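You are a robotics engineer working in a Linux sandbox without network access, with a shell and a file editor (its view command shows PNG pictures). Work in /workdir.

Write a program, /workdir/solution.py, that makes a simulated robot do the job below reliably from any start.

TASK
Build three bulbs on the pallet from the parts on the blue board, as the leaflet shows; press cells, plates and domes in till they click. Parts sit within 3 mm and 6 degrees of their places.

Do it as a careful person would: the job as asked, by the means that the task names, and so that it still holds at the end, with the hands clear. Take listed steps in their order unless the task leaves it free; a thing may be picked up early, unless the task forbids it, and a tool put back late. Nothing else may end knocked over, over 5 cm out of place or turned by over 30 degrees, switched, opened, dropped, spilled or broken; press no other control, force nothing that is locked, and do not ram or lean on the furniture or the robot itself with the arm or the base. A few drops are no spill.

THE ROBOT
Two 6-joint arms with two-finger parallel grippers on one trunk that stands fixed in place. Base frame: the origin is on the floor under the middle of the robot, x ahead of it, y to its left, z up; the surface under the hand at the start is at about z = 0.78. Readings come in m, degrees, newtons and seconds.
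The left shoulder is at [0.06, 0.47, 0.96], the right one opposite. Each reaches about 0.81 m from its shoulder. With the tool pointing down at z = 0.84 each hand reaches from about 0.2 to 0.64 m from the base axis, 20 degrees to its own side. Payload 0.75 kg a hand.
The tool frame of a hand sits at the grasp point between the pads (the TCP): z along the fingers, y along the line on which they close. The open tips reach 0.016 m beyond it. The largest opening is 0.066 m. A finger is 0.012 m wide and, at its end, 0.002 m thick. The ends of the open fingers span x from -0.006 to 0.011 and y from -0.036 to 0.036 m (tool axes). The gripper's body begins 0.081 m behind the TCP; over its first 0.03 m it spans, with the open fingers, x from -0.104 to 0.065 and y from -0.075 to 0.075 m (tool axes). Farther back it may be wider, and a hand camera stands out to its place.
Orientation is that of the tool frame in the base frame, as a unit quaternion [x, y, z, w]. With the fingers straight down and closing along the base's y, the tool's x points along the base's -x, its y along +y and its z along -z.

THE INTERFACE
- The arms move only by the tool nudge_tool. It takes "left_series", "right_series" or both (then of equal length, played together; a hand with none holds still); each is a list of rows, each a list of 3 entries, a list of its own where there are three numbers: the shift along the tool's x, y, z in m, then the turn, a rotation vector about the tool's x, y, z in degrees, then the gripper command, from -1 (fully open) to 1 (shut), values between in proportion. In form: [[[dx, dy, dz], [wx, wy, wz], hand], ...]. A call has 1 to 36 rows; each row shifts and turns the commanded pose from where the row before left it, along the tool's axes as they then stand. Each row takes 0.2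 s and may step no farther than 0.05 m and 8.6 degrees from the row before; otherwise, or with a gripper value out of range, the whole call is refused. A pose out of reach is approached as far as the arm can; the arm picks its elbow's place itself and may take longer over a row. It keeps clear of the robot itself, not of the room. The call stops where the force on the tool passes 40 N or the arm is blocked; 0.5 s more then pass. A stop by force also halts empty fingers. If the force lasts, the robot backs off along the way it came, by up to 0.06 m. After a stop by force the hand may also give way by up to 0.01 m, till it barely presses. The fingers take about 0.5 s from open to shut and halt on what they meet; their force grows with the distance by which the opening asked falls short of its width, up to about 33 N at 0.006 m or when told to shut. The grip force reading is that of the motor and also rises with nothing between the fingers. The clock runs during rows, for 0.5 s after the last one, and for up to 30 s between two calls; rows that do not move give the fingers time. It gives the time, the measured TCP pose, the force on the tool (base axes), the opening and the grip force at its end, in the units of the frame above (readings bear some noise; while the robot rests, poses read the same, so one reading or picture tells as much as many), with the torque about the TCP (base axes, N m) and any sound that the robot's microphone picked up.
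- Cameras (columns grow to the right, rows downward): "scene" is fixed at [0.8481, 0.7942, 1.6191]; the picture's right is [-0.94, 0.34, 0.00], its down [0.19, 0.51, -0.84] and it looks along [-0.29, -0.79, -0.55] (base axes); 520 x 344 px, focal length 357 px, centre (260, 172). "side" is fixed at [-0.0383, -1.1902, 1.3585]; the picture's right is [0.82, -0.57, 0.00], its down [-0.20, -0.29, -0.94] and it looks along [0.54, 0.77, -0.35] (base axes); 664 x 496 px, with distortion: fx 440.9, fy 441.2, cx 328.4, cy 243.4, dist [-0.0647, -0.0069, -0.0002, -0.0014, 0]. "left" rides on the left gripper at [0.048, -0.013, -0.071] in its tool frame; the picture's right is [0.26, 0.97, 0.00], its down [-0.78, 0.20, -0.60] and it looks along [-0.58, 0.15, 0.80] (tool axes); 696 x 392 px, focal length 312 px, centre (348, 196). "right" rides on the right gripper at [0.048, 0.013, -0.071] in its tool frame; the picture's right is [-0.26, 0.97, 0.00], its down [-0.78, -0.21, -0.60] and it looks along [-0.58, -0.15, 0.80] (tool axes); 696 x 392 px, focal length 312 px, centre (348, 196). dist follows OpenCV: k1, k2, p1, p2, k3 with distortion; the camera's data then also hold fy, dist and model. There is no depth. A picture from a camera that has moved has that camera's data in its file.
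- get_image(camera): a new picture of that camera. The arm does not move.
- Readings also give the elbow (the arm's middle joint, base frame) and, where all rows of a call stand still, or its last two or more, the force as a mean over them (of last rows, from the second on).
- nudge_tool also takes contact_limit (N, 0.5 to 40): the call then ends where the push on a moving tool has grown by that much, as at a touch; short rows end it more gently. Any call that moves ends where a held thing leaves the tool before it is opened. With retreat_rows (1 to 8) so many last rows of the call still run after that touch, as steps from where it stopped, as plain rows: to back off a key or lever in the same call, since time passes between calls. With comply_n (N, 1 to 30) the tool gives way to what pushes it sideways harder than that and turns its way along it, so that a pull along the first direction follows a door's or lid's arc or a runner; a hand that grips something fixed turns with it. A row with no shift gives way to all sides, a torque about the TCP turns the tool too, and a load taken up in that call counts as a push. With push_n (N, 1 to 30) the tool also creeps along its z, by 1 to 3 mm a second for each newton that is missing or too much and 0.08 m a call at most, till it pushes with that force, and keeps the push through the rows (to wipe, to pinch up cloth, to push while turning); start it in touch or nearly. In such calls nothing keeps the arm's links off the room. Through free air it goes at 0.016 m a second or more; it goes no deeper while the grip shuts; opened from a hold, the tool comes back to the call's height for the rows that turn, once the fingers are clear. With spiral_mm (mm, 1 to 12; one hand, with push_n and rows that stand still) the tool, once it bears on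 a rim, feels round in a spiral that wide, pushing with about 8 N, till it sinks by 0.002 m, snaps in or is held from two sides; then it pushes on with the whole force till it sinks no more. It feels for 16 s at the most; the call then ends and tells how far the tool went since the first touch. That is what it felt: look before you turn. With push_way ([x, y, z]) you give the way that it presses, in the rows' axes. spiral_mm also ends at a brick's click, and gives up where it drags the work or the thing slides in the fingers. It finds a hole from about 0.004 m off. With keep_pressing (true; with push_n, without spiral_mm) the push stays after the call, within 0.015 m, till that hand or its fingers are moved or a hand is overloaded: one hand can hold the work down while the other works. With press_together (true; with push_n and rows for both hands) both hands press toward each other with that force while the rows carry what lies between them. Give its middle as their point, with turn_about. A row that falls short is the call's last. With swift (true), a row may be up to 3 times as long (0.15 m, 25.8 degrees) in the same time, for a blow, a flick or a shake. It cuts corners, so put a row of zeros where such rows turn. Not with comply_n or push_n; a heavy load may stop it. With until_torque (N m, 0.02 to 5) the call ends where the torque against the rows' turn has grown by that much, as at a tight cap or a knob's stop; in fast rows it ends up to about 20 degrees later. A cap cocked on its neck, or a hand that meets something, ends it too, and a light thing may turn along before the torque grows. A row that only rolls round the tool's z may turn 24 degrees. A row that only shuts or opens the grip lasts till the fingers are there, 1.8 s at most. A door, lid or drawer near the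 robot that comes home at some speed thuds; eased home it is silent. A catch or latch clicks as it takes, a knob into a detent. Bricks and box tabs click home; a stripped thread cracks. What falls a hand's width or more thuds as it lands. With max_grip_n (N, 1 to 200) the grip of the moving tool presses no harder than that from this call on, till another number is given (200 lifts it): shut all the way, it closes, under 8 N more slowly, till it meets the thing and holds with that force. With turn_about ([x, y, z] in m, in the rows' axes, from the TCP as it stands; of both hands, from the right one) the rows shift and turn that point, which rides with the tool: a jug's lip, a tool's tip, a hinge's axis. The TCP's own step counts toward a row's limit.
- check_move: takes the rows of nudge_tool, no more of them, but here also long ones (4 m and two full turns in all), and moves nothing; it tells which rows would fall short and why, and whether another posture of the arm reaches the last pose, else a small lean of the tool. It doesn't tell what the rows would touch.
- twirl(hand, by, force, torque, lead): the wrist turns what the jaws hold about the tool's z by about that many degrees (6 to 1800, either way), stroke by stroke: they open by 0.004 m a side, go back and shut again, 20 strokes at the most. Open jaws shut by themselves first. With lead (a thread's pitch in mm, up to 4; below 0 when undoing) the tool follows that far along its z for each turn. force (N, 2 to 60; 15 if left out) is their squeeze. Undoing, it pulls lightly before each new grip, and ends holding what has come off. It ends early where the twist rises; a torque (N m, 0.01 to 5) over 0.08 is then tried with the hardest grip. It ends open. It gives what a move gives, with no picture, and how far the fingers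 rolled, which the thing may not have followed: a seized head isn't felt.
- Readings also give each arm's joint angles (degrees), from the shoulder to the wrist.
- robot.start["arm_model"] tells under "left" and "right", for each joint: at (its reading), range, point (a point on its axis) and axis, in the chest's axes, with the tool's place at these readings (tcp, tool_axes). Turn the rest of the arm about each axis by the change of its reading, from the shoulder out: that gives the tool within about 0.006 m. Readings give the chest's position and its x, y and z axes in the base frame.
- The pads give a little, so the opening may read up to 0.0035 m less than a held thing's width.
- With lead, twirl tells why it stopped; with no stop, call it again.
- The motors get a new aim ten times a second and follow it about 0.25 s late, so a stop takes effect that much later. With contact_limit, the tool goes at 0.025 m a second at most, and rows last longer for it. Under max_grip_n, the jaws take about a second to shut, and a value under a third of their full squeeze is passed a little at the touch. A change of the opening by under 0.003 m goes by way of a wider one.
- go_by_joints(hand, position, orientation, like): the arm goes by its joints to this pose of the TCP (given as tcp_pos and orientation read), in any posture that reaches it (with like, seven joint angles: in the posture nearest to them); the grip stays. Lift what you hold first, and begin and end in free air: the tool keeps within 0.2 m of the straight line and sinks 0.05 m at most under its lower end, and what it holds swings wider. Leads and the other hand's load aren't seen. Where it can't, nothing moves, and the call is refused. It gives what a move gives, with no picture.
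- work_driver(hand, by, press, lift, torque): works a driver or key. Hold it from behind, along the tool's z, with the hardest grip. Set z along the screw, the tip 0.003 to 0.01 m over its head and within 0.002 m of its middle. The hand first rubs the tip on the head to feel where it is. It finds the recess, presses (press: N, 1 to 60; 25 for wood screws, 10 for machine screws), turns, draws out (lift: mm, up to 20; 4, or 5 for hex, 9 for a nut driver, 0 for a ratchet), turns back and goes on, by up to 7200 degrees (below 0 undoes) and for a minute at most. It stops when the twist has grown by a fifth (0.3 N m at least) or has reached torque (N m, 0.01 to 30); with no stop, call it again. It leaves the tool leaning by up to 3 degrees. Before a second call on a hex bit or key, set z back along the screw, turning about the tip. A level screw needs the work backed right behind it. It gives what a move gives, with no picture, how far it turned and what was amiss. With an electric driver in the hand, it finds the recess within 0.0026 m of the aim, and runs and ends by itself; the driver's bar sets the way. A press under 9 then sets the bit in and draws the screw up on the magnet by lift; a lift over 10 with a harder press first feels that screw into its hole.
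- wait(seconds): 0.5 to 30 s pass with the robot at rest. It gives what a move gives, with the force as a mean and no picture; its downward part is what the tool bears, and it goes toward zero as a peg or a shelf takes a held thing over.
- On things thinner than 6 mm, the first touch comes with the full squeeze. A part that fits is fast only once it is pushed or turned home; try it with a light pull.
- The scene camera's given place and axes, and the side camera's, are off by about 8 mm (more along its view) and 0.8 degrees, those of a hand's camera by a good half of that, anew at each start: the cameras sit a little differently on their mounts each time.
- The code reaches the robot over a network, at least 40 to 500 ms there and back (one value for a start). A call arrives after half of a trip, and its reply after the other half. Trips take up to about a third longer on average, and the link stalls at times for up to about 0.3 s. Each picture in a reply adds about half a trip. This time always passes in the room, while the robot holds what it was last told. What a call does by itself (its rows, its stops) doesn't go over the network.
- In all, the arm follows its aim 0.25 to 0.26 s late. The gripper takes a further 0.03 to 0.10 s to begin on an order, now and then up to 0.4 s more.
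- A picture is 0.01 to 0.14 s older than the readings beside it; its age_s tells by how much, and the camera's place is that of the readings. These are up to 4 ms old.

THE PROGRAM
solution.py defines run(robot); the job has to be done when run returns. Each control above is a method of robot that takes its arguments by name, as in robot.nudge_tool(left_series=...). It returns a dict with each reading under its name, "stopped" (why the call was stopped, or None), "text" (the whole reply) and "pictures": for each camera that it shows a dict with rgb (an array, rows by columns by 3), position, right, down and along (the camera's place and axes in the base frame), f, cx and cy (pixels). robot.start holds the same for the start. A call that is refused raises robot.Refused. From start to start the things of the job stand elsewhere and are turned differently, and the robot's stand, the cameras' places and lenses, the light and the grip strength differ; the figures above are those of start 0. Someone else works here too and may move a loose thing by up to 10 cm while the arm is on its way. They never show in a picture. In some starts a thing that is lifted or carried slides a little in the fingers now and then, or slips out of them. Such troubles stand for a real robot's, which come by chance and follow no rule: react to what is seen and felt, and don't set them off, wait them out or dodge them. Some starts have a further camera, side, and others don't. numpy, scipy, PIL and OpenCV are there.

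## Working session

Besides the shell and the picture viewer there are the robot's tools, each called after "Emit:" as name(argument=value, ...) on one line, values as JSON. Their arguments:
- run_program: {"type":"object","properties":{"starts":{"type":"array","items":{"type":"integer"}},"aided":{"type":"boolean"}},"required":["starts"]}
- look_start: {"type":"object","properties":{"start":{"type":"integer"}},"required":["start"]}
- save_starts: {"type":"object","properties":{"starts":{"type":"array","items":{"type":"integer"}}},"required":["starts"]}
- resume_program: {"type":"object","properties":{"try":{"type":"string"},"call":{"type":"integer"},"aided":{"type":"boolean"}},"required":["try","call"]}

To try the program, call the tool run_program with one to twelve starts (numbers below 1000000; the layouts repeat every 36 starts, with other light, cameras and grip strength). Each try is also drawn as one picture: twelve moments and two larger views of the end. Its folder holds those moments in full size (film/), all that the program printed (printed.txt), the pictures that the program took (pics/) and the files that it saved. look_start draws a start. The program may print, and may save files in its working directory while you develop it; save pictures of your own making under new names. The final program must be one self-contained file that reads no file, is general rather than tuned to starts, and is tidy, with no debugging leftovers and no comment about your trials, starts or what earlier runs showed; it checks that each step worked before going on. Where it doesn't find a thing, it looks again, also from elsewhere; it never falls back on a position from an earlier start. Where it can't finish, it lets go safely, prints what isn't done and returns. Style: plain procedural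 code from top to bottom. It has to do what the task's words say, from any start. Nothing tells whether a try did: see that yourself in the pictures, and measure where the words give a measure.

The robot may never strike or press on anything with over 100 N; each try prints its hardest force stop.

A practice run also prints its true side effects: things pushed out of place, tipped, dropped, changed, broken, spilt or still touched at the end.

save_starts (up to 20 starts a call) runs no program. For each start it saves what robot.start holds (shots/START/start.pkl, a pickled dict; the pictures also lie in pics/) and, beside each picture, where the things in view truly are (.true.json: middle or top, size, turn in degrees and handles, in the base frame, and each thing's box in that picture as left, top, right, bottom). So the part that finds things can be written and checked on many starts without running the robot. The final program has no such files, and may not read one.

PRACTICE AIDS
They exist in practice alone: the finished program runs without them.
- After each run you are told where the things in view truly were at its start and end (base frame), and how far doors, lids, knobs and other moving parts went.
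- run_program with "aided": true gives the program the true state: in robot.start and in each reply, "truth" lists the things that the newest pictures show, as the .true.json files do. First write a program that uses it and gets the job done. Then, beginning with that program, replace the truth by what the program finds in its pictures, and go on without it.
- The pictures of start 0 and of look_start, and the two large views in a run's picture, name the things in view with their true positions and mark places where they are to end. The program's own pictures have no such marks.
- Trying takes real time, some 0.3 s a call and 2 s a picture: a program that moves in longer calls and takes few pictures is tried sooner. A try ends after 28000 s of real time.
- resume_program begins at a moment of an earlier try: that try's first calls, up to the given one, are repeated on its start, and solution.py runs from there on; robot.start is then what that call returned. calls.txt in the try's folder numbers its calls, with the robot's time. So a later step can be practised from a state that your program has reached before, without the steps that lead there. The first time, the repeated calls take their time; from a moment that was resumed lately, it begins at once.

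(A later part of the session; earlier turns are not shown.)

```bash
cd /workdir; cat > tab.py <<'E'
import json,glob,sys,pickle
def truth(s):
    out=[]
    for f in sorted(glob.glob(f'shots/{s}/pics/*.true.json')):
        for t in json.load(open(f))['things']:
            if not any(t['name']==o['name'] and t['centre']==o['centre'] for o in out): out.append(t)
    return out
if __name__=='__main__':
  for s in range(int(sys.argv[1]),int(sys.argv[2])):
    T=truth(s)
    st=pickle.load(open(f'shots/{s}/start.pkl','rb'))
    print('==',s,list(st['pictures']), st['left_tcp_pos'],st['right_tcp_pos'],st['chest position'])
    for n in ['bulb pallet','blue kit board','bulb leaflet','white housing','wired cell','light plate','opal dome']:
        print('  ',n[-7:],' | '.join('%.3f %.3f %.3f y%d t%d'%(*t['centre'],t['yaw'],t['tilt']) for t in T if t['name']==n))
    o=[t['name'] for t in T if t['name'] not in ['bulb pallet','blue kit board','bulb leaflet','white housing','wired cell','light plate','opal dome']]
    if o: print(o)
E
python3 tab.py 0 38
```

```text
== 0 ['scene', 'right', 'left', 'side'] [0.2623, 0.1241, 1.0754] [0.3085, -0.1743, 1.096] [0.0002, 0.0001, 0.96]
    pallet 0.433 -0.150 0.816 y-90 t0
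   t board 0.375 -0.150 0.796 y-90 t0
   leaflet 0.612 -0.159 0.913 y-91 t0
   housing 0.437 0.060 0.824 y-90 t0 | 0.550 0.288 0.816 y-24 t0 | 0.281 0.158 0.824 y-33 t0
   ed cell 0.337 0.035 0.825 y-16 t0 | 0.285 0.066 0.825 y-5 t0 | 0.347 -0.080 0.825 y59 t0
   t plate 0.273 -0.126 0.795 y72 t0 | 0.296 -0.277 0.804 y16 t0 | 0.305 -0.375 0.804 y50 t0
   al dome 0.437 -0.360 0.815 y-90 t0 | 0.457 -0.531 0.809 y-35 t19 | 0.293 -0.568 0.800 y93 t0
== 1 ['scene', 'right', 'left', 'side'] [0.3664, 0.2012, 1.0426] [0.2777, -0.0787, 1.0664] [0.0, -0.0001, 0.96]
    pallet 0.433 -0.050 0.816 y-90 t0
   t board 0.375 -0.050 0.796 y-90 t0
   leaflet 0.622 -0.061 0.913 y-90 t0
   housing 0.437 0.160 0.824 y-90 t0 | 0.525 0.233 0.805 y-48 t66 | 0.331 0.205 0.824 y3 t0
   ed cell 0.353 0.108 0.825 y-97 t0 | 0.336 -0.005 0.825 y19 t0 | 0.244 0.110 0.817 y88 t0
   t plate 0.322 -0.070 0.804 y-167 t17 | 0.320 -0.238 0.801 y132 t11 | 0.300 -0.336 0.801 y-95 t12
   al dome 0.437 -0.260 0.815 y-90 t0 | 0.420 -0.470 0.800 y-98 t0 | 0.296 -0.435 0.808 y-70 t17
== 2 ['scene', 'right', 'left', 'side'] [0.3503, 0.2289, 1.042] [0.328, -0.1294, 1.0442] [0.0002, -0.0002, 0.9599]
    pallet 0.433 -0.150 0.816 y-90 t0
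   t board 0.375 -0.150 0.796 y-90 t0
   leaflet 0.621 -0.118 0.913 y-90 t0
   housing 0.437 0.060 0.824 y-90 t0 | 0.436 0.272 0.802 y-11 t73 | 0.320 0.135 0.824 y-10 t0
   ed cell 0.266 0.217 0.825 y118 t0 | 0.261 -0.062 0.825 y-160 t0 | 0.424 0.135 0.825 y173 t0
   t plate 0.354 0.035 0.795 y179 t0 | 0.305 -0.280 0.804 y-20 t0 | 0.400 -0.327 0.801 y-92 t11
   al dome 0.419 -0.572 0.800 y-124 t0 | 0.409 -0.419 0.813 y36 t9 | 0.278 -0.525 0.807 y-152 t15
['empty housing']
== 3 ['scene', 'right', 'left', 'side'] [0.3071, 0.1768, 1.0917] [0.3349, -0.1104, 1.0088] [0.0001, 0.0, 0.9601]
    pallet 0.433 -0.050 0.816 y-90 t0
   t board 0.375 -0.050 0.796 y-90 t0
   leaflet 0.625 -0.050 0.913 y-90 t0
   housing 0.437 0.160 0.824 y-90 t0 | 0.486 0.254 0.824 y-104 t0 | 0.366 0.325 0.824 y-90 t0
   ed cell 0.335 -0.002 0.825 y-170 t0 | 0.273 0.142 0.825 y64 t0 | 0.525 -0.204 0.813 y-153 t44
   t plate 0.264 0.028 0.795 y-30 t0 | 0.305 -0.180 0.804 y-20 t0 | 0.264 -0.280 0.799 y-87 t16
   al dome 0.437 -0.260 0.815 y-90 t0 | 0.497 -0.422 0.805 y-171 t10 | 0.323 -0.445 0.806 y142 t11
['green press button']
== 4 ['scene', 'right', 'left', 'side'] [0.2816, 0.066, 1.0438] [0.3053, -0.1789, 1.074] [-0.0002, 0.0001, 0.96]
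    pallet 0.433 -0.150 0.816 y-90 t0
   t board 0.375 -0.150 0.796 y-90 t0
   leaflet 0.625 -0.150 0.913 y-90 t0
   housing 0.347 -0.046 0.810 y130 t73 | 0.458 0.275 0.802 y157 t73 | 0.293 0.195 0.824 y-35 t0
   ed cell 0.347 0.085 0.825 y-115 t0 | 0.527 -0.173 0.813 y91 t42 | 0.297 0.084 0.825 y-138 t0
   t plate 0.271 -0.185 0.801 y-94 t16 | 0.305 -0.280 0.804 y-20 t0 | 0.363 -0.567 0.787 y-139 t0
   al dome 0.437 -0.360 0.815 y-90 t0 | 0.348 -0.378 0.813 y-59 t9 | 0.530 -0.496 0.800 y-162 t0
== 5 ['scene', 'right', 'left', 'side'] [0.3295, 0.1278, 1.0088] [0.2746, -0.0899, 1.058] [-0.0001, -0.0001, 0.9601]
    pallet 0.433 -0.100 0.816 y-90 t0
   t board 0.375 -0.100 0.796 y-90 t0
   leaflet 0.619 -0.049 0.913 y-92 t0
   housing 0.466 0.105 0.824 y92 t0 | 0.530 0.296 0.802 y100 t73 | 0.364 0.316 0.803 y8 t73
   ed cell 0.345 0.007 0.825 y-145 t0 | 0.350 0.099 0.825 y-153 t0 | 0.245 -0.022 0.817 y19 t0
   t plate 0.277 -0.135 0.802 y39 t16 | 0.352 -0.303 0.795 y36 t0 | 0.449 -0.309 0.805 y48 t0
   al dome 0.507 -0.483 0.804 y51 t8 | 0.321 -0.513 0.802 y-10 t5 | 0.320 -0.428 0.815 y-90 t0
== 6 ['scene', 'right', 'left', 'side'] [0.289, 0.2055, 1.1165] [0.3409, -0.0883, 1.0079] [-0.0002, 0.0, 0.9601]
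    pallet 0.433 -0.150 0.816 y-90 t0
   t board 0.375 -0.150 0.796 y-90 t0
   leaflet 0.625 -0.151 0.913 y-90 t0
   housing 0.467 0.035 0.824 y173 t0 | 0.509 0.229 0.816 y135 t0 | 0.290 0.117 0.824 y114 t0
   ed cell 0.349 0.240 0.817 y-109 t0 | 0.548 0.097 0.790 y-24 t93 | 0.369 0.134 0.825 y121 t0
   t plate 0.281 -0.160 0.801 y76 t12 | 0.305 -0.280 0.804 y-20 t0 | 0.516 -0.427 0.792 y93 t9
   al dome 0.370 -0.370 0.808 y-80 t0 | 0.358 -0.548 0.805 y-177 t10 | 0.265 -0.393 0.812 y1 t16
== 7 ['scene', 'right', 'left', 'side'] [0.3222, 0.1459, 1.0095] [0.2743, -0.0922, 1.0606] [-0.0001, -0.0, 0.9598]
    pallet 0.533 -0.100 0.816 y-90 t0
   t board 0.475 -0.100 0.796 y-90 t0
   leaflet 
   housing 0.451 0.140 0.824 y-2 t0 | 0.645 0.277 0.816 y57 t0 | 0.420 0.266 0.824 y-47 t0
   ed cell 0.434 0.078 0.825 y3 t0 | 0.382 0.120 0.825 y-94 t0 | 0.332 -0.234 0.817 y-7 t0
   t plate 0.431 -0.080 0.795 y-84 t0 | 0.417 -0.217 0.804 y2 t0 | 0.435 -0.313 0.802 y-4 t13
   al dome 0.573 -0.375 0.812 y20 t7 | 0.455 -0.528 0.800 y176 t0 | 0.420 -0.428 0.815 y-90 t0
== 8 ['scene', 'right', 'left', 'side'] [0.3097, 0.1722, 1.0939] [0.2781, -0.0765, 1.0649] [0.0, 0.0, 0.9599]
    pallet 0.533 -0.050 0.816 y-90 t0
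   t board 0.475 -0.050 0.796 y-90 t0
   leaflet 
   housing 0.537 0.160 0.824 y-90 t0 | 0.566 0.325 0.824 y109 t0 | 0.384 0.235 0.824 y-130 t0
   ed cell 0.442 0.123 0.825 y101 t0 | 0.459 0.019 0.825 y-60 t0 | 0.341 0.062 0.817 y-124 t0
   t plate 0.358 -0.025 0.795 y2 t0 | 0.475 -0.404 0.799 y-40 t7 | 0.630 -0.384 0.787 y-22 t0
   al dome 0.537 -0.260 0.815 y-90 t0 | 0.451 -0.302 0.812 y14 t8 | 0.357 -0.421 0.805 y89 t10
== 9 ['scene', 'right', 'left', 'side'] [0.3401, 0.0942, 1.0084] [0.3247, -0.1387, 1.0311] [0.0001, -0.0001, 0.9598]
    pallet 0.433 -0.150 0.816 y-90 t0
   t board 0.375 -0.150 0.796 y-90 t0
   leaflet 0.614 -0.162 0.913 y-91 t0
   housing 0.437 0.060 0.824 y-90 t0 | 0.431 0.205 0.824 y-62 t0 | 0.320 0.135 0.824 y-10 t0
   ed cell 0.280 -0.122 0.825 y175 t0 | 0.243 0.148 0.817 y-109 t0 | 0.263 -0.022 0.825 y-27 t0
   t plate 0.305 -0.185 0.804 y-90 t0 | 0.339 -0.266 0.801 y88 t11 | 0.274 -0.386 0.801 y78 t14
   al dome 0.386 -0.422 0.808 y94 t0 | 0.503 -0.488 0.807 y157 t14 | 0.371 -0.522 0.808 y-153 t0
== 10 ['scene', 'right', 'left', 'side'] [0.3154, 0.1605, 1.0382] [0.2638, -0.117, 1.0646] [0.0001, -0.0, 0.96]
    pallet 0.433 -0.250 0.816 y-90 t0
   t board 0.375 -0.250 0.796 y-90 t0
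   leaflet 0.620 -0.240 0.913 y-92 t0
   housing 0.417 -0.059 0.824 y-27 t0 | 0.561 0.045 0.816 y114 t0 | 0.295 0.082 0.824 y-81 t0
   ed cell 0.328 0.187 0.817 y-154 t0 | 0.394 0.110 0.825 y-134 t0 | 0.418 0.057 0.825 y-108 t0
   t plate 0.274 -0.258 0.801 y2 t10 | 0.284 -0.376 0.804 y74 t18 | 0.279 -0.467 0.803 y-74 t15
   al dome 0.380 -0.497 0.808 y26 t0 | 0.427 -0.639 0.807 y-176 t13 | 0.321 -0.641 0.807 y-67 t15
== 11 ['scene', 'right', 'left', 'side'] [0.3416, 0.0887, 1.0087] [0.2987, -0.1901, 1.0804] [-0.0003, -0.0, 0.9599]
    pallet 0.533 -0.250 0.816 y-90 t0
   t board 0.475 -0.250 0.796 y-90 t0
   leaflet 
   housing 0.568 -0.035 0.824 y-15 t0 | 0.464 0.095 0.824 y119 t0 | 0.367 -0.006 0.824 y74 t0
   ed cell 0.677 0.151 0.817 y88 t0 | 0.489 -0.060 0.825 y-172 t0 | 0.491 -0.002 0.825 y4 t0
   t plate 0.447 -0.291 0.800 y179 t10 | 0.441 -0.414 0.795 y-25 t0 | 0.465 -0.567 0.801 y118 t11
   al dome 0.568 -0.515 0.812 y59 t8 | 0.572 -0.625 0.807 y157 t15 | 0.468 -0.674 0.800 y-98 t0
== 12 ['scene', 'right', 'left', 'side'] [0.3147, 0.1629, 1.0772] [0.3203, -0.1494, 1.0093] [-0.0, -0.0001, 0.9601]
    pallet 0.433 -0.150 0.816 y-90 t0
   t board 0.375 -0.150 0.796 y-90 t0
   leaflet 0.615 -0.113 0.913 y-88 t0
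   housing 0.408 0.115 0.824 y121 t0 | 0.579 0.175 0.816 y-154 t0 | 0.295 0.266 0.803 y-99 t73
   ed cell 0.430 0.197 0.825 y-116 t0 | 0.363 -0.141 0.825 y64 t0 | 0.288 0.060 0.825 y91 t0
   t plate 0.281 -0.170 0.802 y15 t14 | 0.260 -0.261 0.797 y-168 t16 | 0.530 -0.484 0.787 y67 t0
   al dome 0.437 -0.360 0.815 y-90 t0 | 0.416 -0.540 0.806 y40 t13 | 0.285 -0.553 0.805 y-26 t9
== 13 ['scene', 'right', 'left', 'side'] [0.3495, 0.0486, 1.0076] [0.346, -0.2996, 1.1063] [-0.0, -0.0001, 0.96]
    pallet 0.433 -0.200 0.816 y-90 t0
   t board 0.375 -0.200 0.796 y-90 t0
   leaflet 0.625 -0.200 0.913 y-90 t0
   housing 0.437 0.010 0.824 y-90 t0 | 0.326 0.225 0.816 y101 t0 | 0.330 0.034 0.824 y76 t0
   ed cell 0.352 -0.088 0.825 y143 t0 | 0.359 -0.155 0.825 y77 t0 | 0.241 -0.072 0.817 y-8 t0
   t plate 0.275 -0.234 0.802 y85 t16 | 0.270 -0.321 0.800 y22 t16 | 0.262 -0.414 0.798 y-170 t16
   al dome 0.437 -0.410 0.815 y-90 t0 | 0.486 -0.558 0.807 y160 t15 | 0.319 -0.608 0.804 y61 t8
== 14 ['scene', 'right', 'left', 'side'] [0.3319, 0.1221, 1.0084] [0.2942, -0.197, 1.1252] [0.0001, -0.0, 0.9598]
    pallet 0.533 -0.200 0.816 y-90 t0
   t board 0.475 -0.200 0.796 y-90 t0
   leaflet 
   housing 0.537 0.010 0.824 y-90 t0 | 0.501 0.162 0.824 y72 t0 | 0.392 0.091 0.824 y-30 t0
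   ed cell 0.429 -0.111 0.825 y-2 t0 | 0.455 -0.006 0.825 y-162 t0 | 0.341 0.002 0.817 y-89 t0
   t plate 0.440 -0.243 0.801 y80 t11 | 0.417 -0.329 0.804 y-171 t0 | 0.400 -0.494 0.802 y148 t14
   al dome 0.537 -0.410 0.815 y-90 t0 | 0.605 -0.541 0.806 y127 t13 | 0.485 -0.625 0.800 y64 t0
== 15 ['scene', 'right', 'left', 'side'] [0.2836, 0.0571, 1.0542] [0.373, -0.1874, 1.0095] [-0.0002, -0.0001, 0.9601]
    pallet 0.433 -0.250 0.816 y-90 t0
   t board 0.375 -0.250 0.796 y-90 t0
   leaflet 0.614 -0.249 0.913 y-92 t0
   housing 0.270 -0.102 0.824 y80 t0 | 0.451 0.049 0.824 y-7 t0 | 0.299 0.066 0.824 y125 t0
   ed cell 0.320 0.162 0.817 y54 t0 | 0.552 0.013 0.817 y21 t0 | 0.373 -0.050 0.825 y45 t0
   t plate 0.332 -0.292 0.802 y146 t14 | 0.278 -0.566 0.801 y-81 t12 | 0.365 -0.472 0.795 y33 t0
   al dome 0.452 -0.655 0.804 y103 t9 | 0.528 -0.527 0.802 y80 t5 | 0.296 -0.673 0.800 y-63 t0
== 16 ['scene', 'right', 'left', 'side'] [0.2705, 0.1034, 1.084] [0.3196, -0.1508, 1.0454] [-0.0, 0.0001, 0.96]
    pallet 0.483 -0.200 0.816 y-90 t0
   t board 0.425 -0.200 0.796 y-90 t0
   leaflet 0.661 -0.219 0.913 y-89 t0
   housing 0.487 0.010 0.824 y-90 t0 | 0.593 0.117 0.816 y177 t0 | 0.376 0.058 0.824 y-117 t0
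   ed cell 0.295 -0.131 0.817 y25 t0 | 0.381 0.167 0.825 y-23 t0 | 0.386 -0.085 0.825 y-92 t0
   t plate 0.350 -0.218 0.804 y-104 t0 | 0.355 -0.330 0.804 y-20 t0 | 0.400 -0.428 0.800 y71 t10
   al dome 0.487 -0.410 0.815 y-90 t0 | 0.575 -0.541 0.804 y7 t8 | 0.474 -0.605 0.804 y149 t9
== 17 ['scene', 'right', 'left', 'side'] [0.323, 0.145, 1.0421] [0.3369, -0.1035, 1.0087] [-0.0001, -0.0001, 0.9599]
    pallet 0.483 -0.100 0.816 y-90 t0
   t board 0.425 -0.100 0.796 y-90 t0
   leaflet 0.675 -0.100 0.913 y-90 t0
   housing 0.516 0.185 0.824 y-141 t0 | 0.528 0.325 0.816 y-79 t0 | 0.390 0.217 0.824 y-102 t0
   ed cell 0.411 0.295 0.817 y-122 t0 | 0.295 0.047 0.817 y98 t0 | 0.473 -0.270 0.825 y-100 t0
   t plate 0.355 -0.135 0.804 y-90 t0 | 0.355 -0.230 0.804 y-20 t0 | 0.318 -0.342 0.800 y94 t16
   al dome 0.539 -0.381 0.808 y18 t0 | 0.503 -0.512 0.804 y-112 t8 | 0.328 -0.472 0.808 y-120 t16
== 18 ['scene', 'right', 'left', 'side'] [0.3396, 0.0983, 1.0083] [0.3716, -0.2427, 1.0614] [-0.0001, 0.0001, 0.9601]
    pallet 0.433 -0.150 0.816 y-90 t0
   t board 0.375 -0.150 0.796 y-90 t0
   leaflet 0.625 -0.150 0.913 y-90 t0
   housing 0.463 0.070 0.824 y67 t0 | 0.439 0.201 0.824 y-76 t0 | 0.282 0.209 0.824 y134 t0
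   ed cell 0.278 -0.008 0.825 y-73 t0 | 0.346 0.021 0.825 y-112 t0 | 0.243 -0.151 0.817 y-127 t0
   t plate 0.339 -0.185 0.801 y-165 t12 | 0.261 -0.281 0.798 y169 t16 | 0.308 -0.463 0.805 y-157 t0
   al dome 0.531 -0.444 0.800 y165 t0 | 0.437 -0.472 0.815 y-90 t0 | 0.271 -0.565 0.800 y35 t0
['green press button']
== 19 ['scene', 'right', 'left', 'side'] [0.3284, 0.1311, 1.0091] [0.3142, -0.1622, 1.0765] [0.0001, 0.0001, 0.9601]
    pallet 0.433 -0.150 0.816 y-90 t0
   t board 0.375 -0.150 0.796 y-90 t0
   leaflet 0.625 -0.150 0.913 y-90 t0
   housing 0.479 0.224 0.824 y156 t0 | 0.368 0.251 0.816 y-78 t0 | 0.264 0.061 0.824 y-6 t0
   ed cell 0.344 -0.127 0.825 y111 t0 | 0.270 -0.032 0.825 y113 t0 | 0.579 0.125 0.817 y-148 t0
   t plate 0.328 -0.237 0.800 y-65 t9 | 0.533 -0.433 0.787 y146 t0 | 0.273 -0.449 0.800 y62 t13
   al dome 0.437 -0.360 0.815 y-90 t0 | 0.437 -0.472 0.815 y-90 t0 | 0.339 -0.548 0.805 y10 t10
== 20 ['scene', 'right', 'left', 'side'] [0.3743, 0.1858, 1.0096] [0.3321, -0.1176, 1.0332] [-0.0, -0.0001, 0.9599]
    pallet 0.433 -0.100 0.816 y-90 t0
   t board 0.375 -0.100 0.796 y-90 t0
   leaflet 0.620 -0.109 0.913 y-91 t0
   housing 0.410 0.101 0.824 y-161 t0 | 0.546 0.216 0.816 y-95 t0 | 0.327 0.237 0.824 y174 t0
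   ed cell 0.246 -0.050 0.817 y-48 t0 | 0.268 0.025 0.825 y179 t0 | 0.289 0.138 0.825 y49 t0
   t plate 0.305 -0.135 0.804 y-90 t0 | 0.285 -0.211 0.802 y-3 t14 | 0.276 -0.341 0.801 y-85 t13
   al dome 0.295 -0.516 0.800 y-16 t0 | 0.394 -0.521 0.800 y8 t0 | 0.537 -0.422 0.800 y-98 t0
['empty housing']
== 21 ['scene', 'right', 'left', 'side'] [0.2991, 0.1903, 1.1062] [0.3395, -0.0934, 1.0078] [0.0001, 0.0, 0.96]
    pallet 0.433 -0.050 0.816 y-90 t0
   t board 0.375 -0.050 0.796 y-90 t0
   leaflet 0.625 -0.050 0.913 y-90 t0
   housing 0.266 0.126 0.824 y-3 t0 | 0.372 0.327 0.824 y-168 t0 | 0.352 0.210 0.824 y9 t0
   ed cell 0.528 0.242 0.817 y112 t0 | 0.441 0.247 0.825 y27 t0 | 0.409 -0.212 0.825 y177 t0
   t plate 0.343 -0.055 0.800 y107 t9 | 0.322 -0.160 0.803 y175 t15 | 0.422 -0.270 0.805 y97 t0
   al dome 0.452 -0.470 0.800 y-115 t0 | 0.437 -0.372 0.815 y-90 t0 | 0.311 -0.316 0.815 y72 t5
['green press button']
== 22 ['scene', 'right', 'left', 'side'] [0.3408, 0.2979, 1.1188] [0.2876, -0.0002, 1.0472] [0.0001, 0.0001, 0.96]
    pallet 0.433 -0.050 0.816 y-90 t0
   t board 0.375 -0.050 0.796 y-90 t0
   leaflet 0.616 -0.012 0.913 y-89 t0
   housing 0.274 0.078 0.824 y83 t0 | 0.450 0.379 0.802 y166 t73 | 0.285 0.257 0.824 y118 t0
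   ed cell 0.416 0.259 0.825 y31 t0 | 0.241 0.177 0.817 y-20 t0 | 0.319 0.168 0.825 y-113 t0
   t plate 0.283 -0.074 0.803 y175 t16 | 0.272 -0.231 0.795 y28 t0 | 0.373 -0.334 0.795 y-134 t0
   al dome 0.485 -0.324 0.808 y34 t0 | 0.508 -0.436 0.804 y126 t8 | 0.352 -0.449 0.805 y-14 t10
== 23 ['scene', 'right', 'left', 'side'] [0.3834, 0.4026, 1.0486] [0.2863, 0.0176, 1.0069] [0.0001, -0.0001, 0.9602]
    pallet 0.433 -0.050 0.816 y-90 t0
   t board 0.375 -0.050 0.796 y-90 t0
   leaflet 0.625 -0.025 0.913 y-90 t0
   housing 0.368 0.139 0.824 y-94 t0 | 0.261 0.212 0.824 y2 t0 | 0.274 0.042 0.824 y115 t0
   ed cell 0.350 0.381 0.817 y41 t0 | 0.439 0.193 0.825 y172 t0 | 0.275 0.309 0.825 y160 t0
   t plate 0.305 -0.085 0.804 y-90 t0 | 0.305 -0.180 0.804 y-20 t0 | 0.309 -0.303 0.802 y-168 t14
   al dome 0.407 -0.449 0.805 y-133 t10 | 0.525 -0.408 0.804 y-169 t8 | 0.297 -0.458 0.804 y-168 t8
['empty housing']
== 24 ['scene', 'right', 'left', 'side'] [0.3515, 0.0272, 1.0067] [0.3343, -0.2514, 1.1044] [-0.0, 0.0, 0.96]
    pallet 0.433 -0.150 0.816 y-90 t0
   t board 0.375 -0.150 0.796 y-90 t0
   leaflet 0.625 -0.150 0.913 y-90 t0
   housing 0.437 0.060 0.824 y-90 t0 | 0.463 0.214 0.824 y-84 t0 | 0.305 0.225 0.824 y-65 t0
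   ed cell 0.365 -0.140 0.825 y82 t0 | 0.524 -0.117 0.811 y96 t47 | 0.240 -0.246 0.817 y-83 t0
   t plate 0.305 -0.185 0.804 y-90 t0 | 0.321 -0.299 0.803 y-165 t16 | 0.534 -0.471 0.787 y94 t0
   al dome 0.437 -0.360 0.815 y-90 t0 | 0.437 -0.472 0.815 y-90 t0 | 0.372 -0.564 0.802 y-164 t5
== 25 ['scene', 'right', 'left', 'side'] [0.3145, 0.1616, 1.0597] [0.3235, -0.142, 1.0092] [-0.0, 0.0001, 0.9598]
    pallet 0.433 -0.150 0.816 y-90 t0
   t board 0.375 -0.150 0.796 y-90 t0
   leaflet 0.615 -0.155 0.913 y-90 t0
   housing 0.437 0.060 0.824 y-90 t0 | 0.569 0.155 0.816 y52 t1 | 0.341 0.114 0.824 y13 t0
   ed cell 0.436 0.201 0.825 y117 t0 | 0.343 -0.026 0.825 y43 t0 | 0.356 -0.148 0.825 y-64 t0
   t plate 0.276 -0.170 0.801 y116 t13 | 0.305 -0.280 0.804 y-20 t0 | 0.332 -0.373 0.803 y-85 t15
   al dome 0.531 -0.430 0.800 y-1 t0 | 0.415 -0.561 0.804 y132 t8 | 0.320 -0.478 0.815 y-90 t0
== 26 ['scene', 'right', 'left', 'side'] [0.2703, 0.1053, 1.0842] [0.3749, -0.1831, 1.0092] [-0.0, -0.0, 0.96]
    pallet 0.433 -0.150 0.816 y-90 t0
   t board 0.375 -0.150 0.796 y-90 t0
   leaflet 0.625 -0.150 0.913 y-90 t0
   housing 0.473 0.033 0.824 y-179 t0 | 0.498 0.198 0.808 y-59 t81 | 0.322 0.106 0.824 y176 t0
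   ed cell 0.315 0.286 0.791 y9 t93 | 0.274 0.032 0.825 y-6 t0 | 0.260 -0.070 0.825 y110 t0
   t plate 0.270 -0.254 0.800 y115 t12 | 0.414 -0.375 0.805 y160 t20 | 0.328 -0.373 0.804 y98 t17
   al dome 0.536 -0.485 0.800 y-105 t0 | 0.437 -0.472 0.815 y-90 t0 | 0.366 -0.574 0.800 y52 t0
['green press button']
== 27 ['scene', 'right', 'left', 'side'] [0.3304, 0.1248, 1.0087] [0.3271, -0.1317, 1.0315] [0.0, -0.0002, 0.9601]
    pallet 0.533 -0.150 0.816 y-90 t0
   t board 0.475 -0.150 0.796 y-90 t0
   leaflet 0.725 -0.150 0.913 y-90 t0
   housing 0.576 0.044 0.824 y-93 t0 | 0.450 0.269 0.803 y59 t73 | 0.374 0.201 0.824 y89 t0
   ed cell 0.343 -0.056 0.817 y127 t0 | 0.567 0.143 0.825 y47 t0 | 0.624 -0.104 0.813 y-178 t44
   t plate 0.405 -0.185 0.804 y-90 t0 | 0.438 -0.301 0.801 y89 t11 | 0.472 -0.568 0.787 y-30 t0
   al dome 0.537 -0.360 0.815 y-90 t0 | 0.585 -0.531 0.805 y-159 t10 | 0.476 -0.449 0.812 y111 t7
== 28 ['scene', 'right', 'left', 'side'] [0.3293, 0.2588, 1.0993] [0.2811, -0.0655, 1.0545] [0.0, -0.0, 0.9599]
    pallet 0.483 -0.050 0.816 y-90 t0
   t board 0.425 -0.050 0.796 y-90 t0
   leaflet 0.667 0.008 0.913 y-92 t0
   housing 0.507 0.181 0.824 y175 t0 | 0.555 0.386 0.816 y-25 t0 | 0.369 0.165 0.824 y25 t0
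   ed cell 0.529 0.252 0.825 y-61 t0 | 0.323 0.288 0.825 y79 t0 | 0.389 -0.167 0.825 y-53 t0
   t plate 0.383 -0.078 0.802 y166 t14 | 0.505 -0.239 0.805 y1 t20 | 0.380 -0.291 0.802 y-140 t14
   al dome 0.411 -0.478 0.800 y-32 t0 | 0.567 -0.384 0.805 y141 t9 | 0.370 -0.378 0.815 y-90 t0
== 29 ['scene', 'right', 'left', 'side'] [0.3713, 0.1911, 1.0092] [0.2828, -0.0564, 1.0774] [-0.0, 0.0, 0.9601]
    pallet 0.533 -0.150 0.816 y-90 t0
   t board 0.475 -0.150 0.796 y-90 t0
   leaflet 
   housing 0.564 0.058 0.824 y-74 t0 | 0.656 0.201 0.816 y-63 t0 | 0.418 0.069 0.824 y-12 t0
   ed cell 0.506 0.274 0.792 y89 t83 | 0.406 0.216 0.825 y-82 t0 | 0.388 -0.016 0.825 y-152 t0
   t plate 0.405 -0.185 0.804 y-90 t0 | 0.394 -0.267 0.804 y-99 t0 | 0.419 -0.358 0.804 y-135 t17
   al dome 0.537 -0.360 0.815 y-90 t0 | 0.609 -0.488 0.806 y12 t11 | 0.375 -0.525 0.807 y-176 t14
== 30 ['scene', 'right', 'left', 'side'] [0.3478, 0.2324, 1.0507] [0.2858, -0.0323, 1.0658] [-0.0001, -0.0001, 0.96]
    pallet 0.483 0.000 0.816 y-90 t0
   t board 0.425 0.000 0.796 y-90 t0
   leaflet 0.675 0.000 0.913 y-90 t0
   housing 0.625 0.272 0.816 y164 t1 | 0.462 0.285 0.824 y-103 t0 | 0.327 0.300 0.824 y81 t0
   ed cell 0.377 0.193 0.825 y-34 t0 | 0.331 -0.172 0.825 y-179 t0 | 0.308 0.127 0.825 y59 t0
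   t plate 0.437 -0.239 0.799 y-74 t7 | 0.348 -0.035 0.804 y94 t0 | 0.542 -0.262 0.795 y98 t0
   al dome 0.354 -0.421 0.800 y178 t0 | 0.491 -0.412 0.804 y-53 t8 | 0.370 -0.328 0.815 y-90 t0
== 31 ['scene', 'right', 'left', 'side'] [0.3378, 0.1023, 1.009] [0.3608, -0.2103, 1.0096] [-0.0, -0.0001, 0.96]
    pallet 0.483 -0.150 0.816 y-90 t0
   t board 0.425 -0.150 0.796 y-90 t0
   leaflet 0.675 -0.150 0.913 y-90 t0
   housing 0.375 0.271 0.802 y-9 t73 | 0.516 0.058 0.824 y55 t0 | 0.376 0.095 0.824 y-35 t0
   ed cell 0.292 0.086 0.817 y-140 t0 | 0.292 -0.294 0.817 y96 t0 | 0.294 -0.154 0.817 y-29 t0
   t plate 0.394 -0.188 0.801 y4 t11 | 0.355 -0.280 0.804 y-20 t0 | 0.355 -0.375 0.804 y50 t0
   al dome 0.487 -0.360 0.815 y-90 t0 | 0.479 -0.556 0.804 y-42 t9 | 0.578 -0.486 0.802 y177 t5
== 32 ['scene', 'right', 'left', 'side'] [0.3427, 0.0847, 1.0081] [0.3032, -0.1823, 1.0669] [0.0, -0.0, 0.96]
    pallet 0.533 -0.250 0.816 y-90 t0
   t board 0.475 -0.250 0.796 y-90 t0
   leaflet 
   housing 0.537 -0.040 0.824 y-90 t0 | 0.610 0.051 0.816 y-72 t0 | 0.368 -0.200 0.824 y16 t0
   ed cell 0.342 -0.031 0.817 y-103 t0 | 0.432 0.106 0.825 y-147 t0 | 0.464 -0.066 0.825 y-129 t0
   t plate 0.405 -0.285 0.804 y-90 t0 | 0.369 -0.441 0.795 y-103 t0 | 0.387 -0.523 0.795 y177 t0
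   al dome 0.490 -0.511 0.808 y-53 t0 | 0.508 -0.671 0.800 y-114 t0 | 0.603 -0.628 0.805 y-93 t9
== 33 ['scene', 'right', 'left', 'side'] [0.2884, 0.0102, 1.0368] [0.3438, -0.3148, 1.0429] [0.0001, 0.0001, 0.9599]
    pallet 0.533 -0.250 0.816 y-90 t0
   t board 0.475 -0.250 0.796 y-90 t0
   leaflet 0.715 -0.236 0.913 y-90 t0
   housing 0.537 -0.040 0.824 y-90 t0 | 0.585 0.097 0.824 y-82 t0 | 0.418 -0.003 0.824 y-26 t0
   ed cell 0.447 -0.353 0.825 y165 t0 | 0.331 -0.263 0.817 y175 t0 | 0.440 0.093 0.825 y70 t0
   t plate 0.405 -0.285 0.804 y-90 t0 | 0.368 -0.374 0.800 y-12 t16 | 0.405 -0.475 0.804 y50 t0
   al dome 0.625 -0.507 0.804 y89 t8 | 0.578 -0.633 0.805 y141 t11 | 0.433 -0.644 0.806 y27 t11
== 34 ['scene', 'right', 'left', 'side'] [0.268, 0.1099, 1.0732] [0.3238, -0.1402, 1.0351] [0.0001, 0.0, 0.9598]
    pallet 0.433 -0.050 0.816 y-90 t0
   t board 0.375 -0.050 0.796 y-90 t0
   leaflet 0.609 -0.054 0.913 y-90 t0
   housing 0.349 0.162 0.824 y23 t0 | 0.553 0.335 0.803 y71 t73 | 0.287 0.327 0.824 y-49 t0
   ed cell 0.545 0.241 0.817 y115 t0 | 0.232 0.019 0.817 y-97 t0 | 0.366 -0.293 0.825 y-179 t0
   t plate 0.293 -0.061 0.803 y132 t15 | 0.292 -0.173 0.804 y-19 t0 | 0.422 -0.467 0.787 y93 t0
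   al dome 0.259 -0.291 0.810 y-37 t16 | 0.524 -0.389 0.804 y-122 t8 | 0.297 -0.473 0.800 y150 t0
== 35 ['scene', 'right', 'left', 'side'] [0.3217, 0.1473, 1.0594] [0.3272, -0.1332, 1.0476] [-0.0001, 0.0001, 0.9599]
    pallet 0.483 -0.200 0.816 y-90 t0
   t board 0.425 -0.200 0.796 y-90 t0
   leaflet 0.675 -0.200 0.913 y-90 t0
   housing 0.440 0.083 0.824 y125 t0 | 0.543 0.157 0.824 y-166 t0 | 0.321 0.120 0.824 y-15 t0
   ed cell 0.403 0.161 0.825 y152 t0 | 0.312 -0.023 0.825 y-99 t0 | 0.473 -0.035 0.825 y-95 t0
   t plate 0.511 -0.426 0.805 y-167 t19 | 0.312 -0.329 0.798 y-66 t16 | 0.481 -0.607 0.792 y-167 t8
   al dome 0.340 -0.582 0.809 y-26 t18 | 0.369 -0.450 0.813 y-142 t10 | 0.578 -0.555 0.802 y-75 t5
== 36 ['scene', 'right', 'left', 'side'] [0.3221, 0.147, 1.0301] [0.3197, -0.1508, 1.0394] [0.0, -0.0, 0.9602]
    pallet 0.433 -0.150 0.816 y-90 t0
   t board 0.375 -0.150 0.796 y-90 t0
   leaflet 0.612 -0.158 0.913 y-91 t0
   housing 0.437 0.060 0.824 y-90 t0 | 0.549 0.288 0.816 y-24 t0 | 0.281 0.158 0.824 y-33 t0
   ed cell 0.337 0.035 0.825 y-15 t0 | 0.285 0.066 0.825 y-5 t0 | 0.347 -0.080 0.825 y59 t0
   t plate 0.273 -0.126 0.795 y72 t0 | 0.296 -0.277 0.804 y16 t0 | 0.305 -0.375 0.804 y50 t0
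   al dome 0.437 -0.360 0.815 y-90 t0 | 0.457 -0.531 0.809 y-35 t19 | 0.293 -0.568 0.800 y93 t0
== 37 ['scene', 'right', 'left', 'side'] [0.4057, 0.3204, 1.0503] [0.3381, -0.0989, 1.0079] [0.0001, 0.0, 0.9601]
    pallet 0.433 -0.050 0.816 y-90 t0
   t board 0.375 -0.050 0.796 y-90 t0
   leaflet 0.622 -0.061 0.913 y-90 t0
   housing 0.437 0.160 0.824 y-90 t0 | 0.525 0.233 0.805 y-48 t66 | 0.331 0.205 0.824 y3 t0
   ed cell 0.353 0.108 0.825 y-97 t0 | 0.336 -0.005 0.825 y19 t0 | 0.244 0.110 0.817 y88 t0
   t plate 0.322 -0.070 0.804 y-167 t17 | 0.320 -0.238 0.801 y132 t11 | 0.300 -0.336 0.801 y-95 t12
   al dome 0.437 -0.260 0.815 y-90 t0 | 0.420 -0.470 0.800 y-98 t0 | 0.296 -0.435 0.808 y-70 t17
['empty housing']
```

```bash
cd /workdir; mkdir -p v; python3 -c "
import cv2,numpy as np
a=cv2.imread('shots/0/pics/000_right.png')
a=cv2.rotate(a,cv2.ROTATE_180)
cv2.imwrite('v/a.png',cv2.resize(a,None,fx=2.2,fy=2.2,interpolation=cv2.INTER_CUBIC))
a=cv2.imread('shots/0/pics/000_left.png')
a=cv2.rotate(a,cv2.ROTATE_180)
cv2.imwrite('v/b.png',cv2.resize(a,None,fx=2.2,fy=2.2,interpolation=cv2.INTER_CUBIC))
"
python3 - <<'E'
import json,glob
from tab import truth
for s in [2,3,20,23]:
    for t in truth(s):
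        if t['name'] in('empty housing','green press button'): print(s,t)
E
```

```text
2 {'name': 'empty housing', 'centre': [0.736, 0.248, 0.812], 'size': [0.067, 0.067, 0.072], 'yaw': -35.0, 'tilt': 89, 'foot_top_z': [0.77, 0.853], 'box': [265, 281, 301, 326]}
3 {'name': 'green press button', 'centre': [0.646, -0.391, 0.857], 'moves': 'slides', 'axis': [0.0, 0.0, -1.0], 'now': -0.0, 'shut_open': [0.0, 0.005]}
20 {'name': 'empty housing', 'centre': [0.735, 0.298, 0.812], 'size': [0.067, 0.067, 0.072], 'yaw': -35.0, 'tilt': 89, 'foot_top_z': [0.77, 0.853], 'box': [321, 283, 360, 330]}
23 {'name': 'empty housing', 'centre': [0.736, 0.348, 0.812], 'size': [0.067, 0.067, 0.072], 'yaw': -35.0, 'tilt': 89, 'foot_top_z': [0.77, 0.853], 'box': [238, 256, 272, 301]}
```

View /workdir/v/a.png

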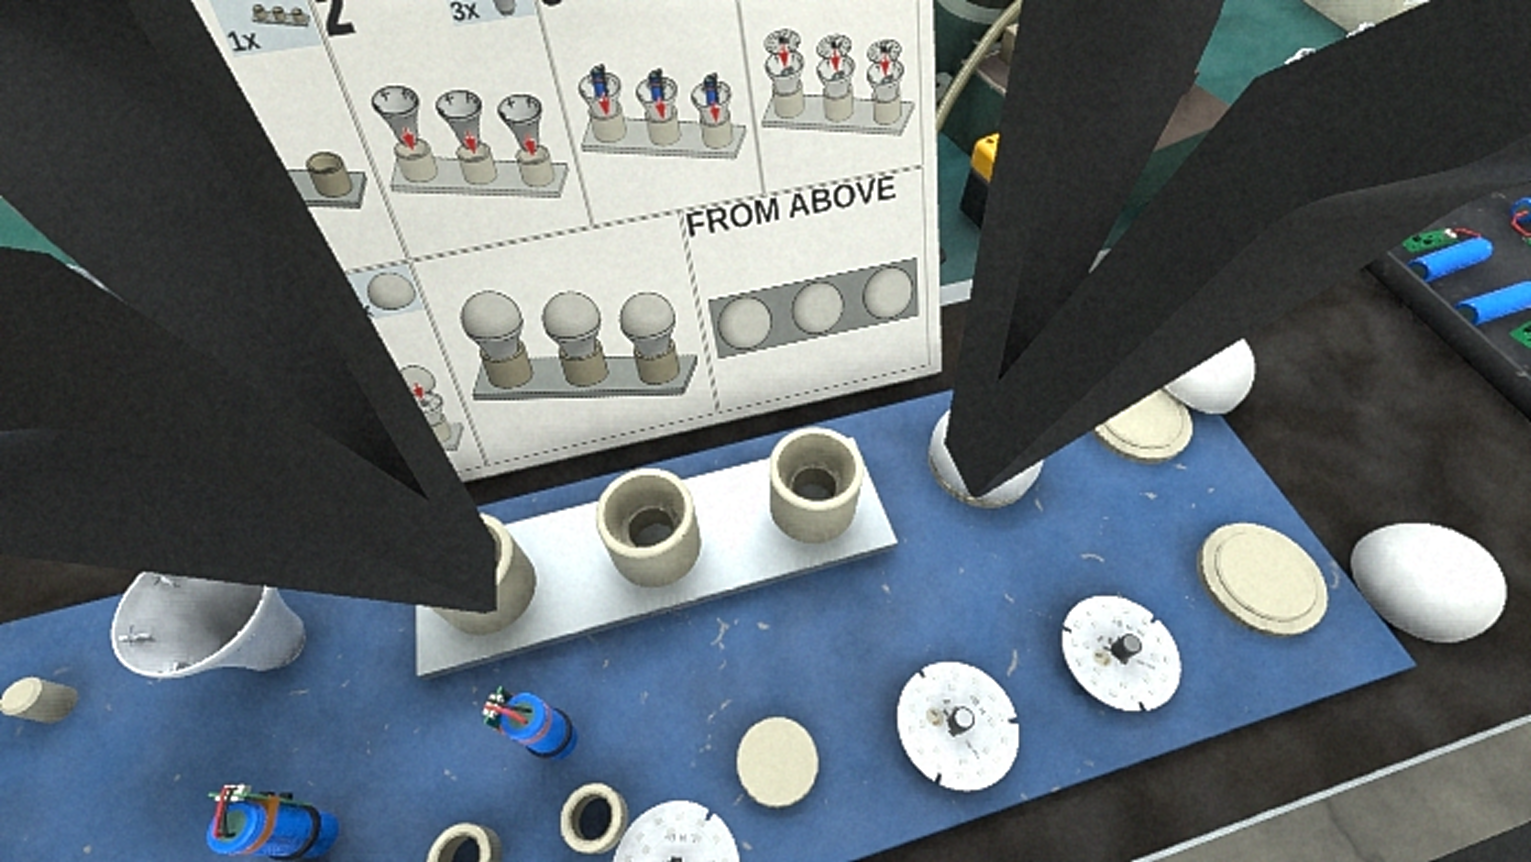

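View /workdir/v/b.png

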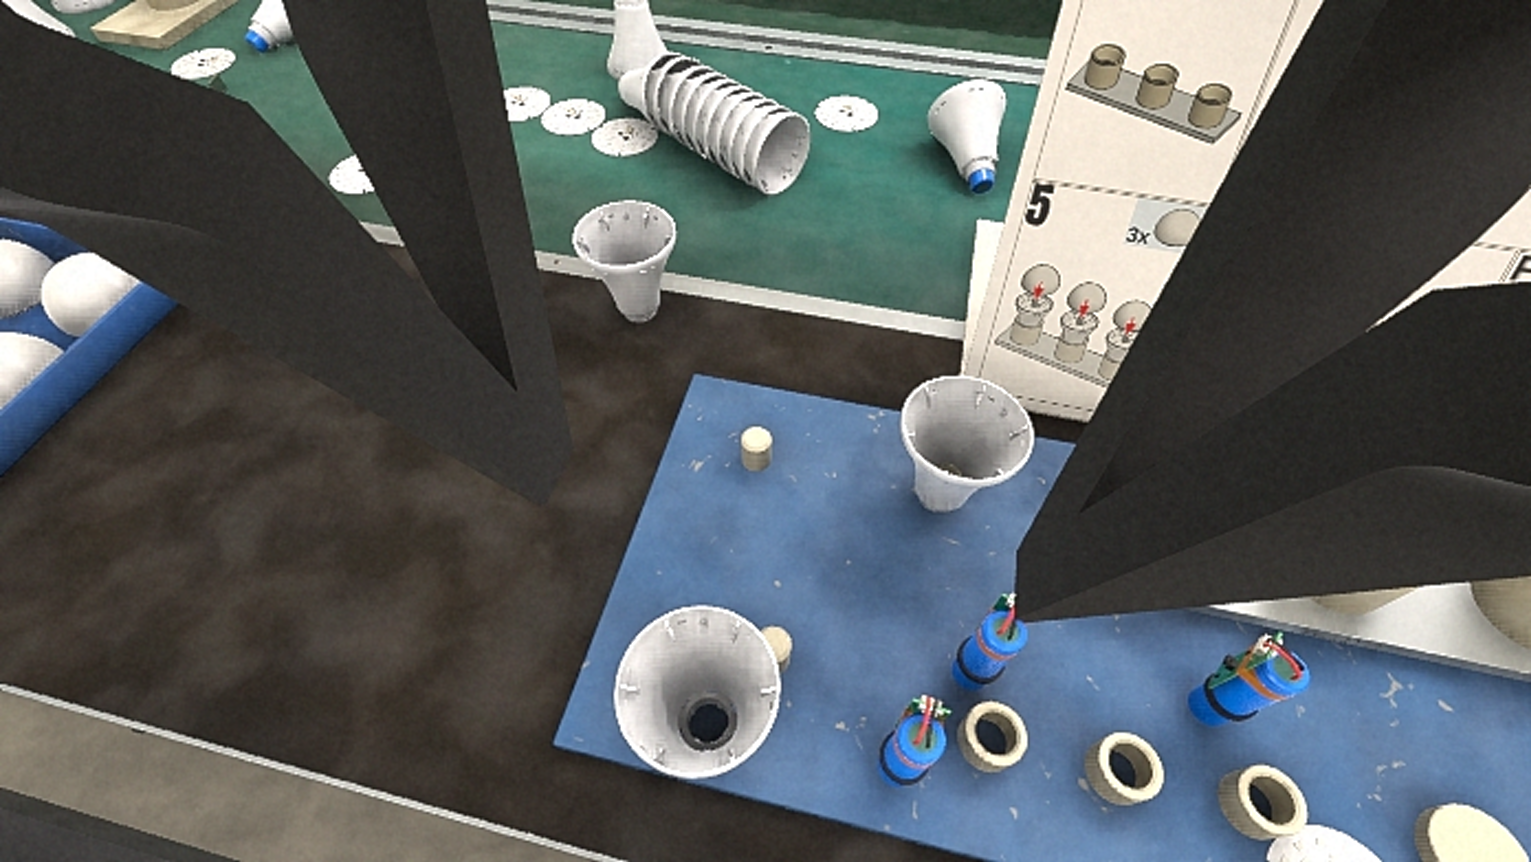

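```bash
cd /workdir; python3 -c "import torch" ; python3 -c "import mujoco"; python3 -c "import numba"; pip list 2>/dev/null | head -40; which gcc g++ cc
cat > solution.py <<'E'
import numpy as np, os, pickle, time
from scipy.spatial.transform import Rotation as Rot
def pose(r,h): return np.array(r[h+'_tcp_pos']), Rot.from_quat(r[h+'_orientation']).as_matrix()
def down(yaw=0,tilt=0):
    return (Rot.from_euler('z',yaw,degrees=True)*Rot.from_euler('y',-tilt,degrees=True)).as_matrix()@np.diag([-1,1,-1.])
def run(robot):
    print(os.getcwd(), os.listdir('.'))
    log=[]
    st={'r':robot.start}
    def show(r,h,tag):
        p,R=pose(r,h); print(tag,r['t'],p,np.round(Rot.from_matrix(R@down().T).as_rotvec(degrees=True),2),r[h+'_ft_force'],r[h+'_opening'],r['stopped'],list(r['pictures']))
    def go(h,p,R,g=-1):
        p0,R0=pose(st['r'],h)
        w=Rot.from_matrix(R0.T@R).as_rotvec(degrees=True); d=np.array(p)-p0
        n=int(max(np.linalg.norm(d)/0.03,np.linalg.norm(w)/8,1))+1
        rows=[];Rc=R0
        for i in range(n):
            rows.append([list(Rc.T@d/n),list(w/n),g]); Rc=Rc@Rot.from_rotvec(w/n,degrees=True).as_matrix()
        st['r']=robot.nudge_tool(**{h+'_series':rows}); print('want',p); show(st['r'],h,'got')
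    def pic(c):
        r=robot.get_image(camera=c); log.append(r); return r
    r=robot.nudge_tool(left_series=[[[0,0,0],[0,0,0],-1]]); print(r['text']); print(r.keys())
    for i in range(2):
        r=robot.nudge_tool(left_series=[[[0,0,0],[0,0,0],-1]]); show(r,'left','zero')
    for i in range(6):
        r=robot.nudge_tool(left_series=[[[0,0,0.002],[0,0,0],-1]]); show(r,'left','dz2')
    for i in range(6):
        r=robot.nudge_tool(left_series=[[[0,0,-0.002],[0,0,0],-1]]); show(r,'left','dz-2')
    for i in range(6):
        r=robot.nudge_tool(left_series=[[[0,0.002,0],[0,0,0],-1]]); show(r,'left','dy2')
    st['r']=r
    print(robot.check_move(left_series=[[[-0.4,-0.2,0.1],[0,0,0],-1]])['text'])
    go('left',[0.30,0.158,0.90],down()); r=pic('left'); print(r['text']); print(r.keys())
    go('left',[0.33,0.158,0.90],down(0,-30)); pic('left')
    go('left',[0.33,0.06,0.90],down()); pic('left')
    go('left',[0.36,0.15,0.92],down()); 
    go('left',[0.43,0.17,0.85],down(-90,25)); pic('left')
    go('left',[0.40,0.17,0.95],down(-45,0));
    go('left',[0.30,0.3,1.05],down());
    go('right',[0.35,-0.15,1.03],down(0,45)); pic('right')
    go('right',[0.42,-0.24,0.88],down()); pic('right')
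    go('right',[0.45,-0.24,0.90],down(0,-30)); pic('right')
    go('right',[0.30,-0.28,0.84],down()); pic('right')
    go('right',[0.36,-0.45,0.88],down());
    go('right',[0.29,-0.50,0.85],down(-90,25)); pic('right')
    go('right',[0.29,-0.56,0.85],down(-90,0)); pic('right')
    pic('scene');pic('side')
E
```

```text
Traceback (most recent call last):
  File "<string>", line 1, in <module>
    import torch
ModuleNotFoundError: No module named 'torch'
Traceback (most recent call last):
  File "<string>", line 1, in <module>
    import numba
ModuleNotFoundError: No module named 'numba'
which: no gcc in (/usr/local/sbin:/usr/local/bin:/usr/sbin:/usr/bin:/sbin:/bin)
which: no g++ in (/usr/local/sbin:/usr/local/bin:/usr/sbin:/usr/bin:/sbin:/bin)
which: no cc in (/usr/local/sbin:/usr/local/bin:/usr/sbin:/usr/bin:/sbin:/bin)
```

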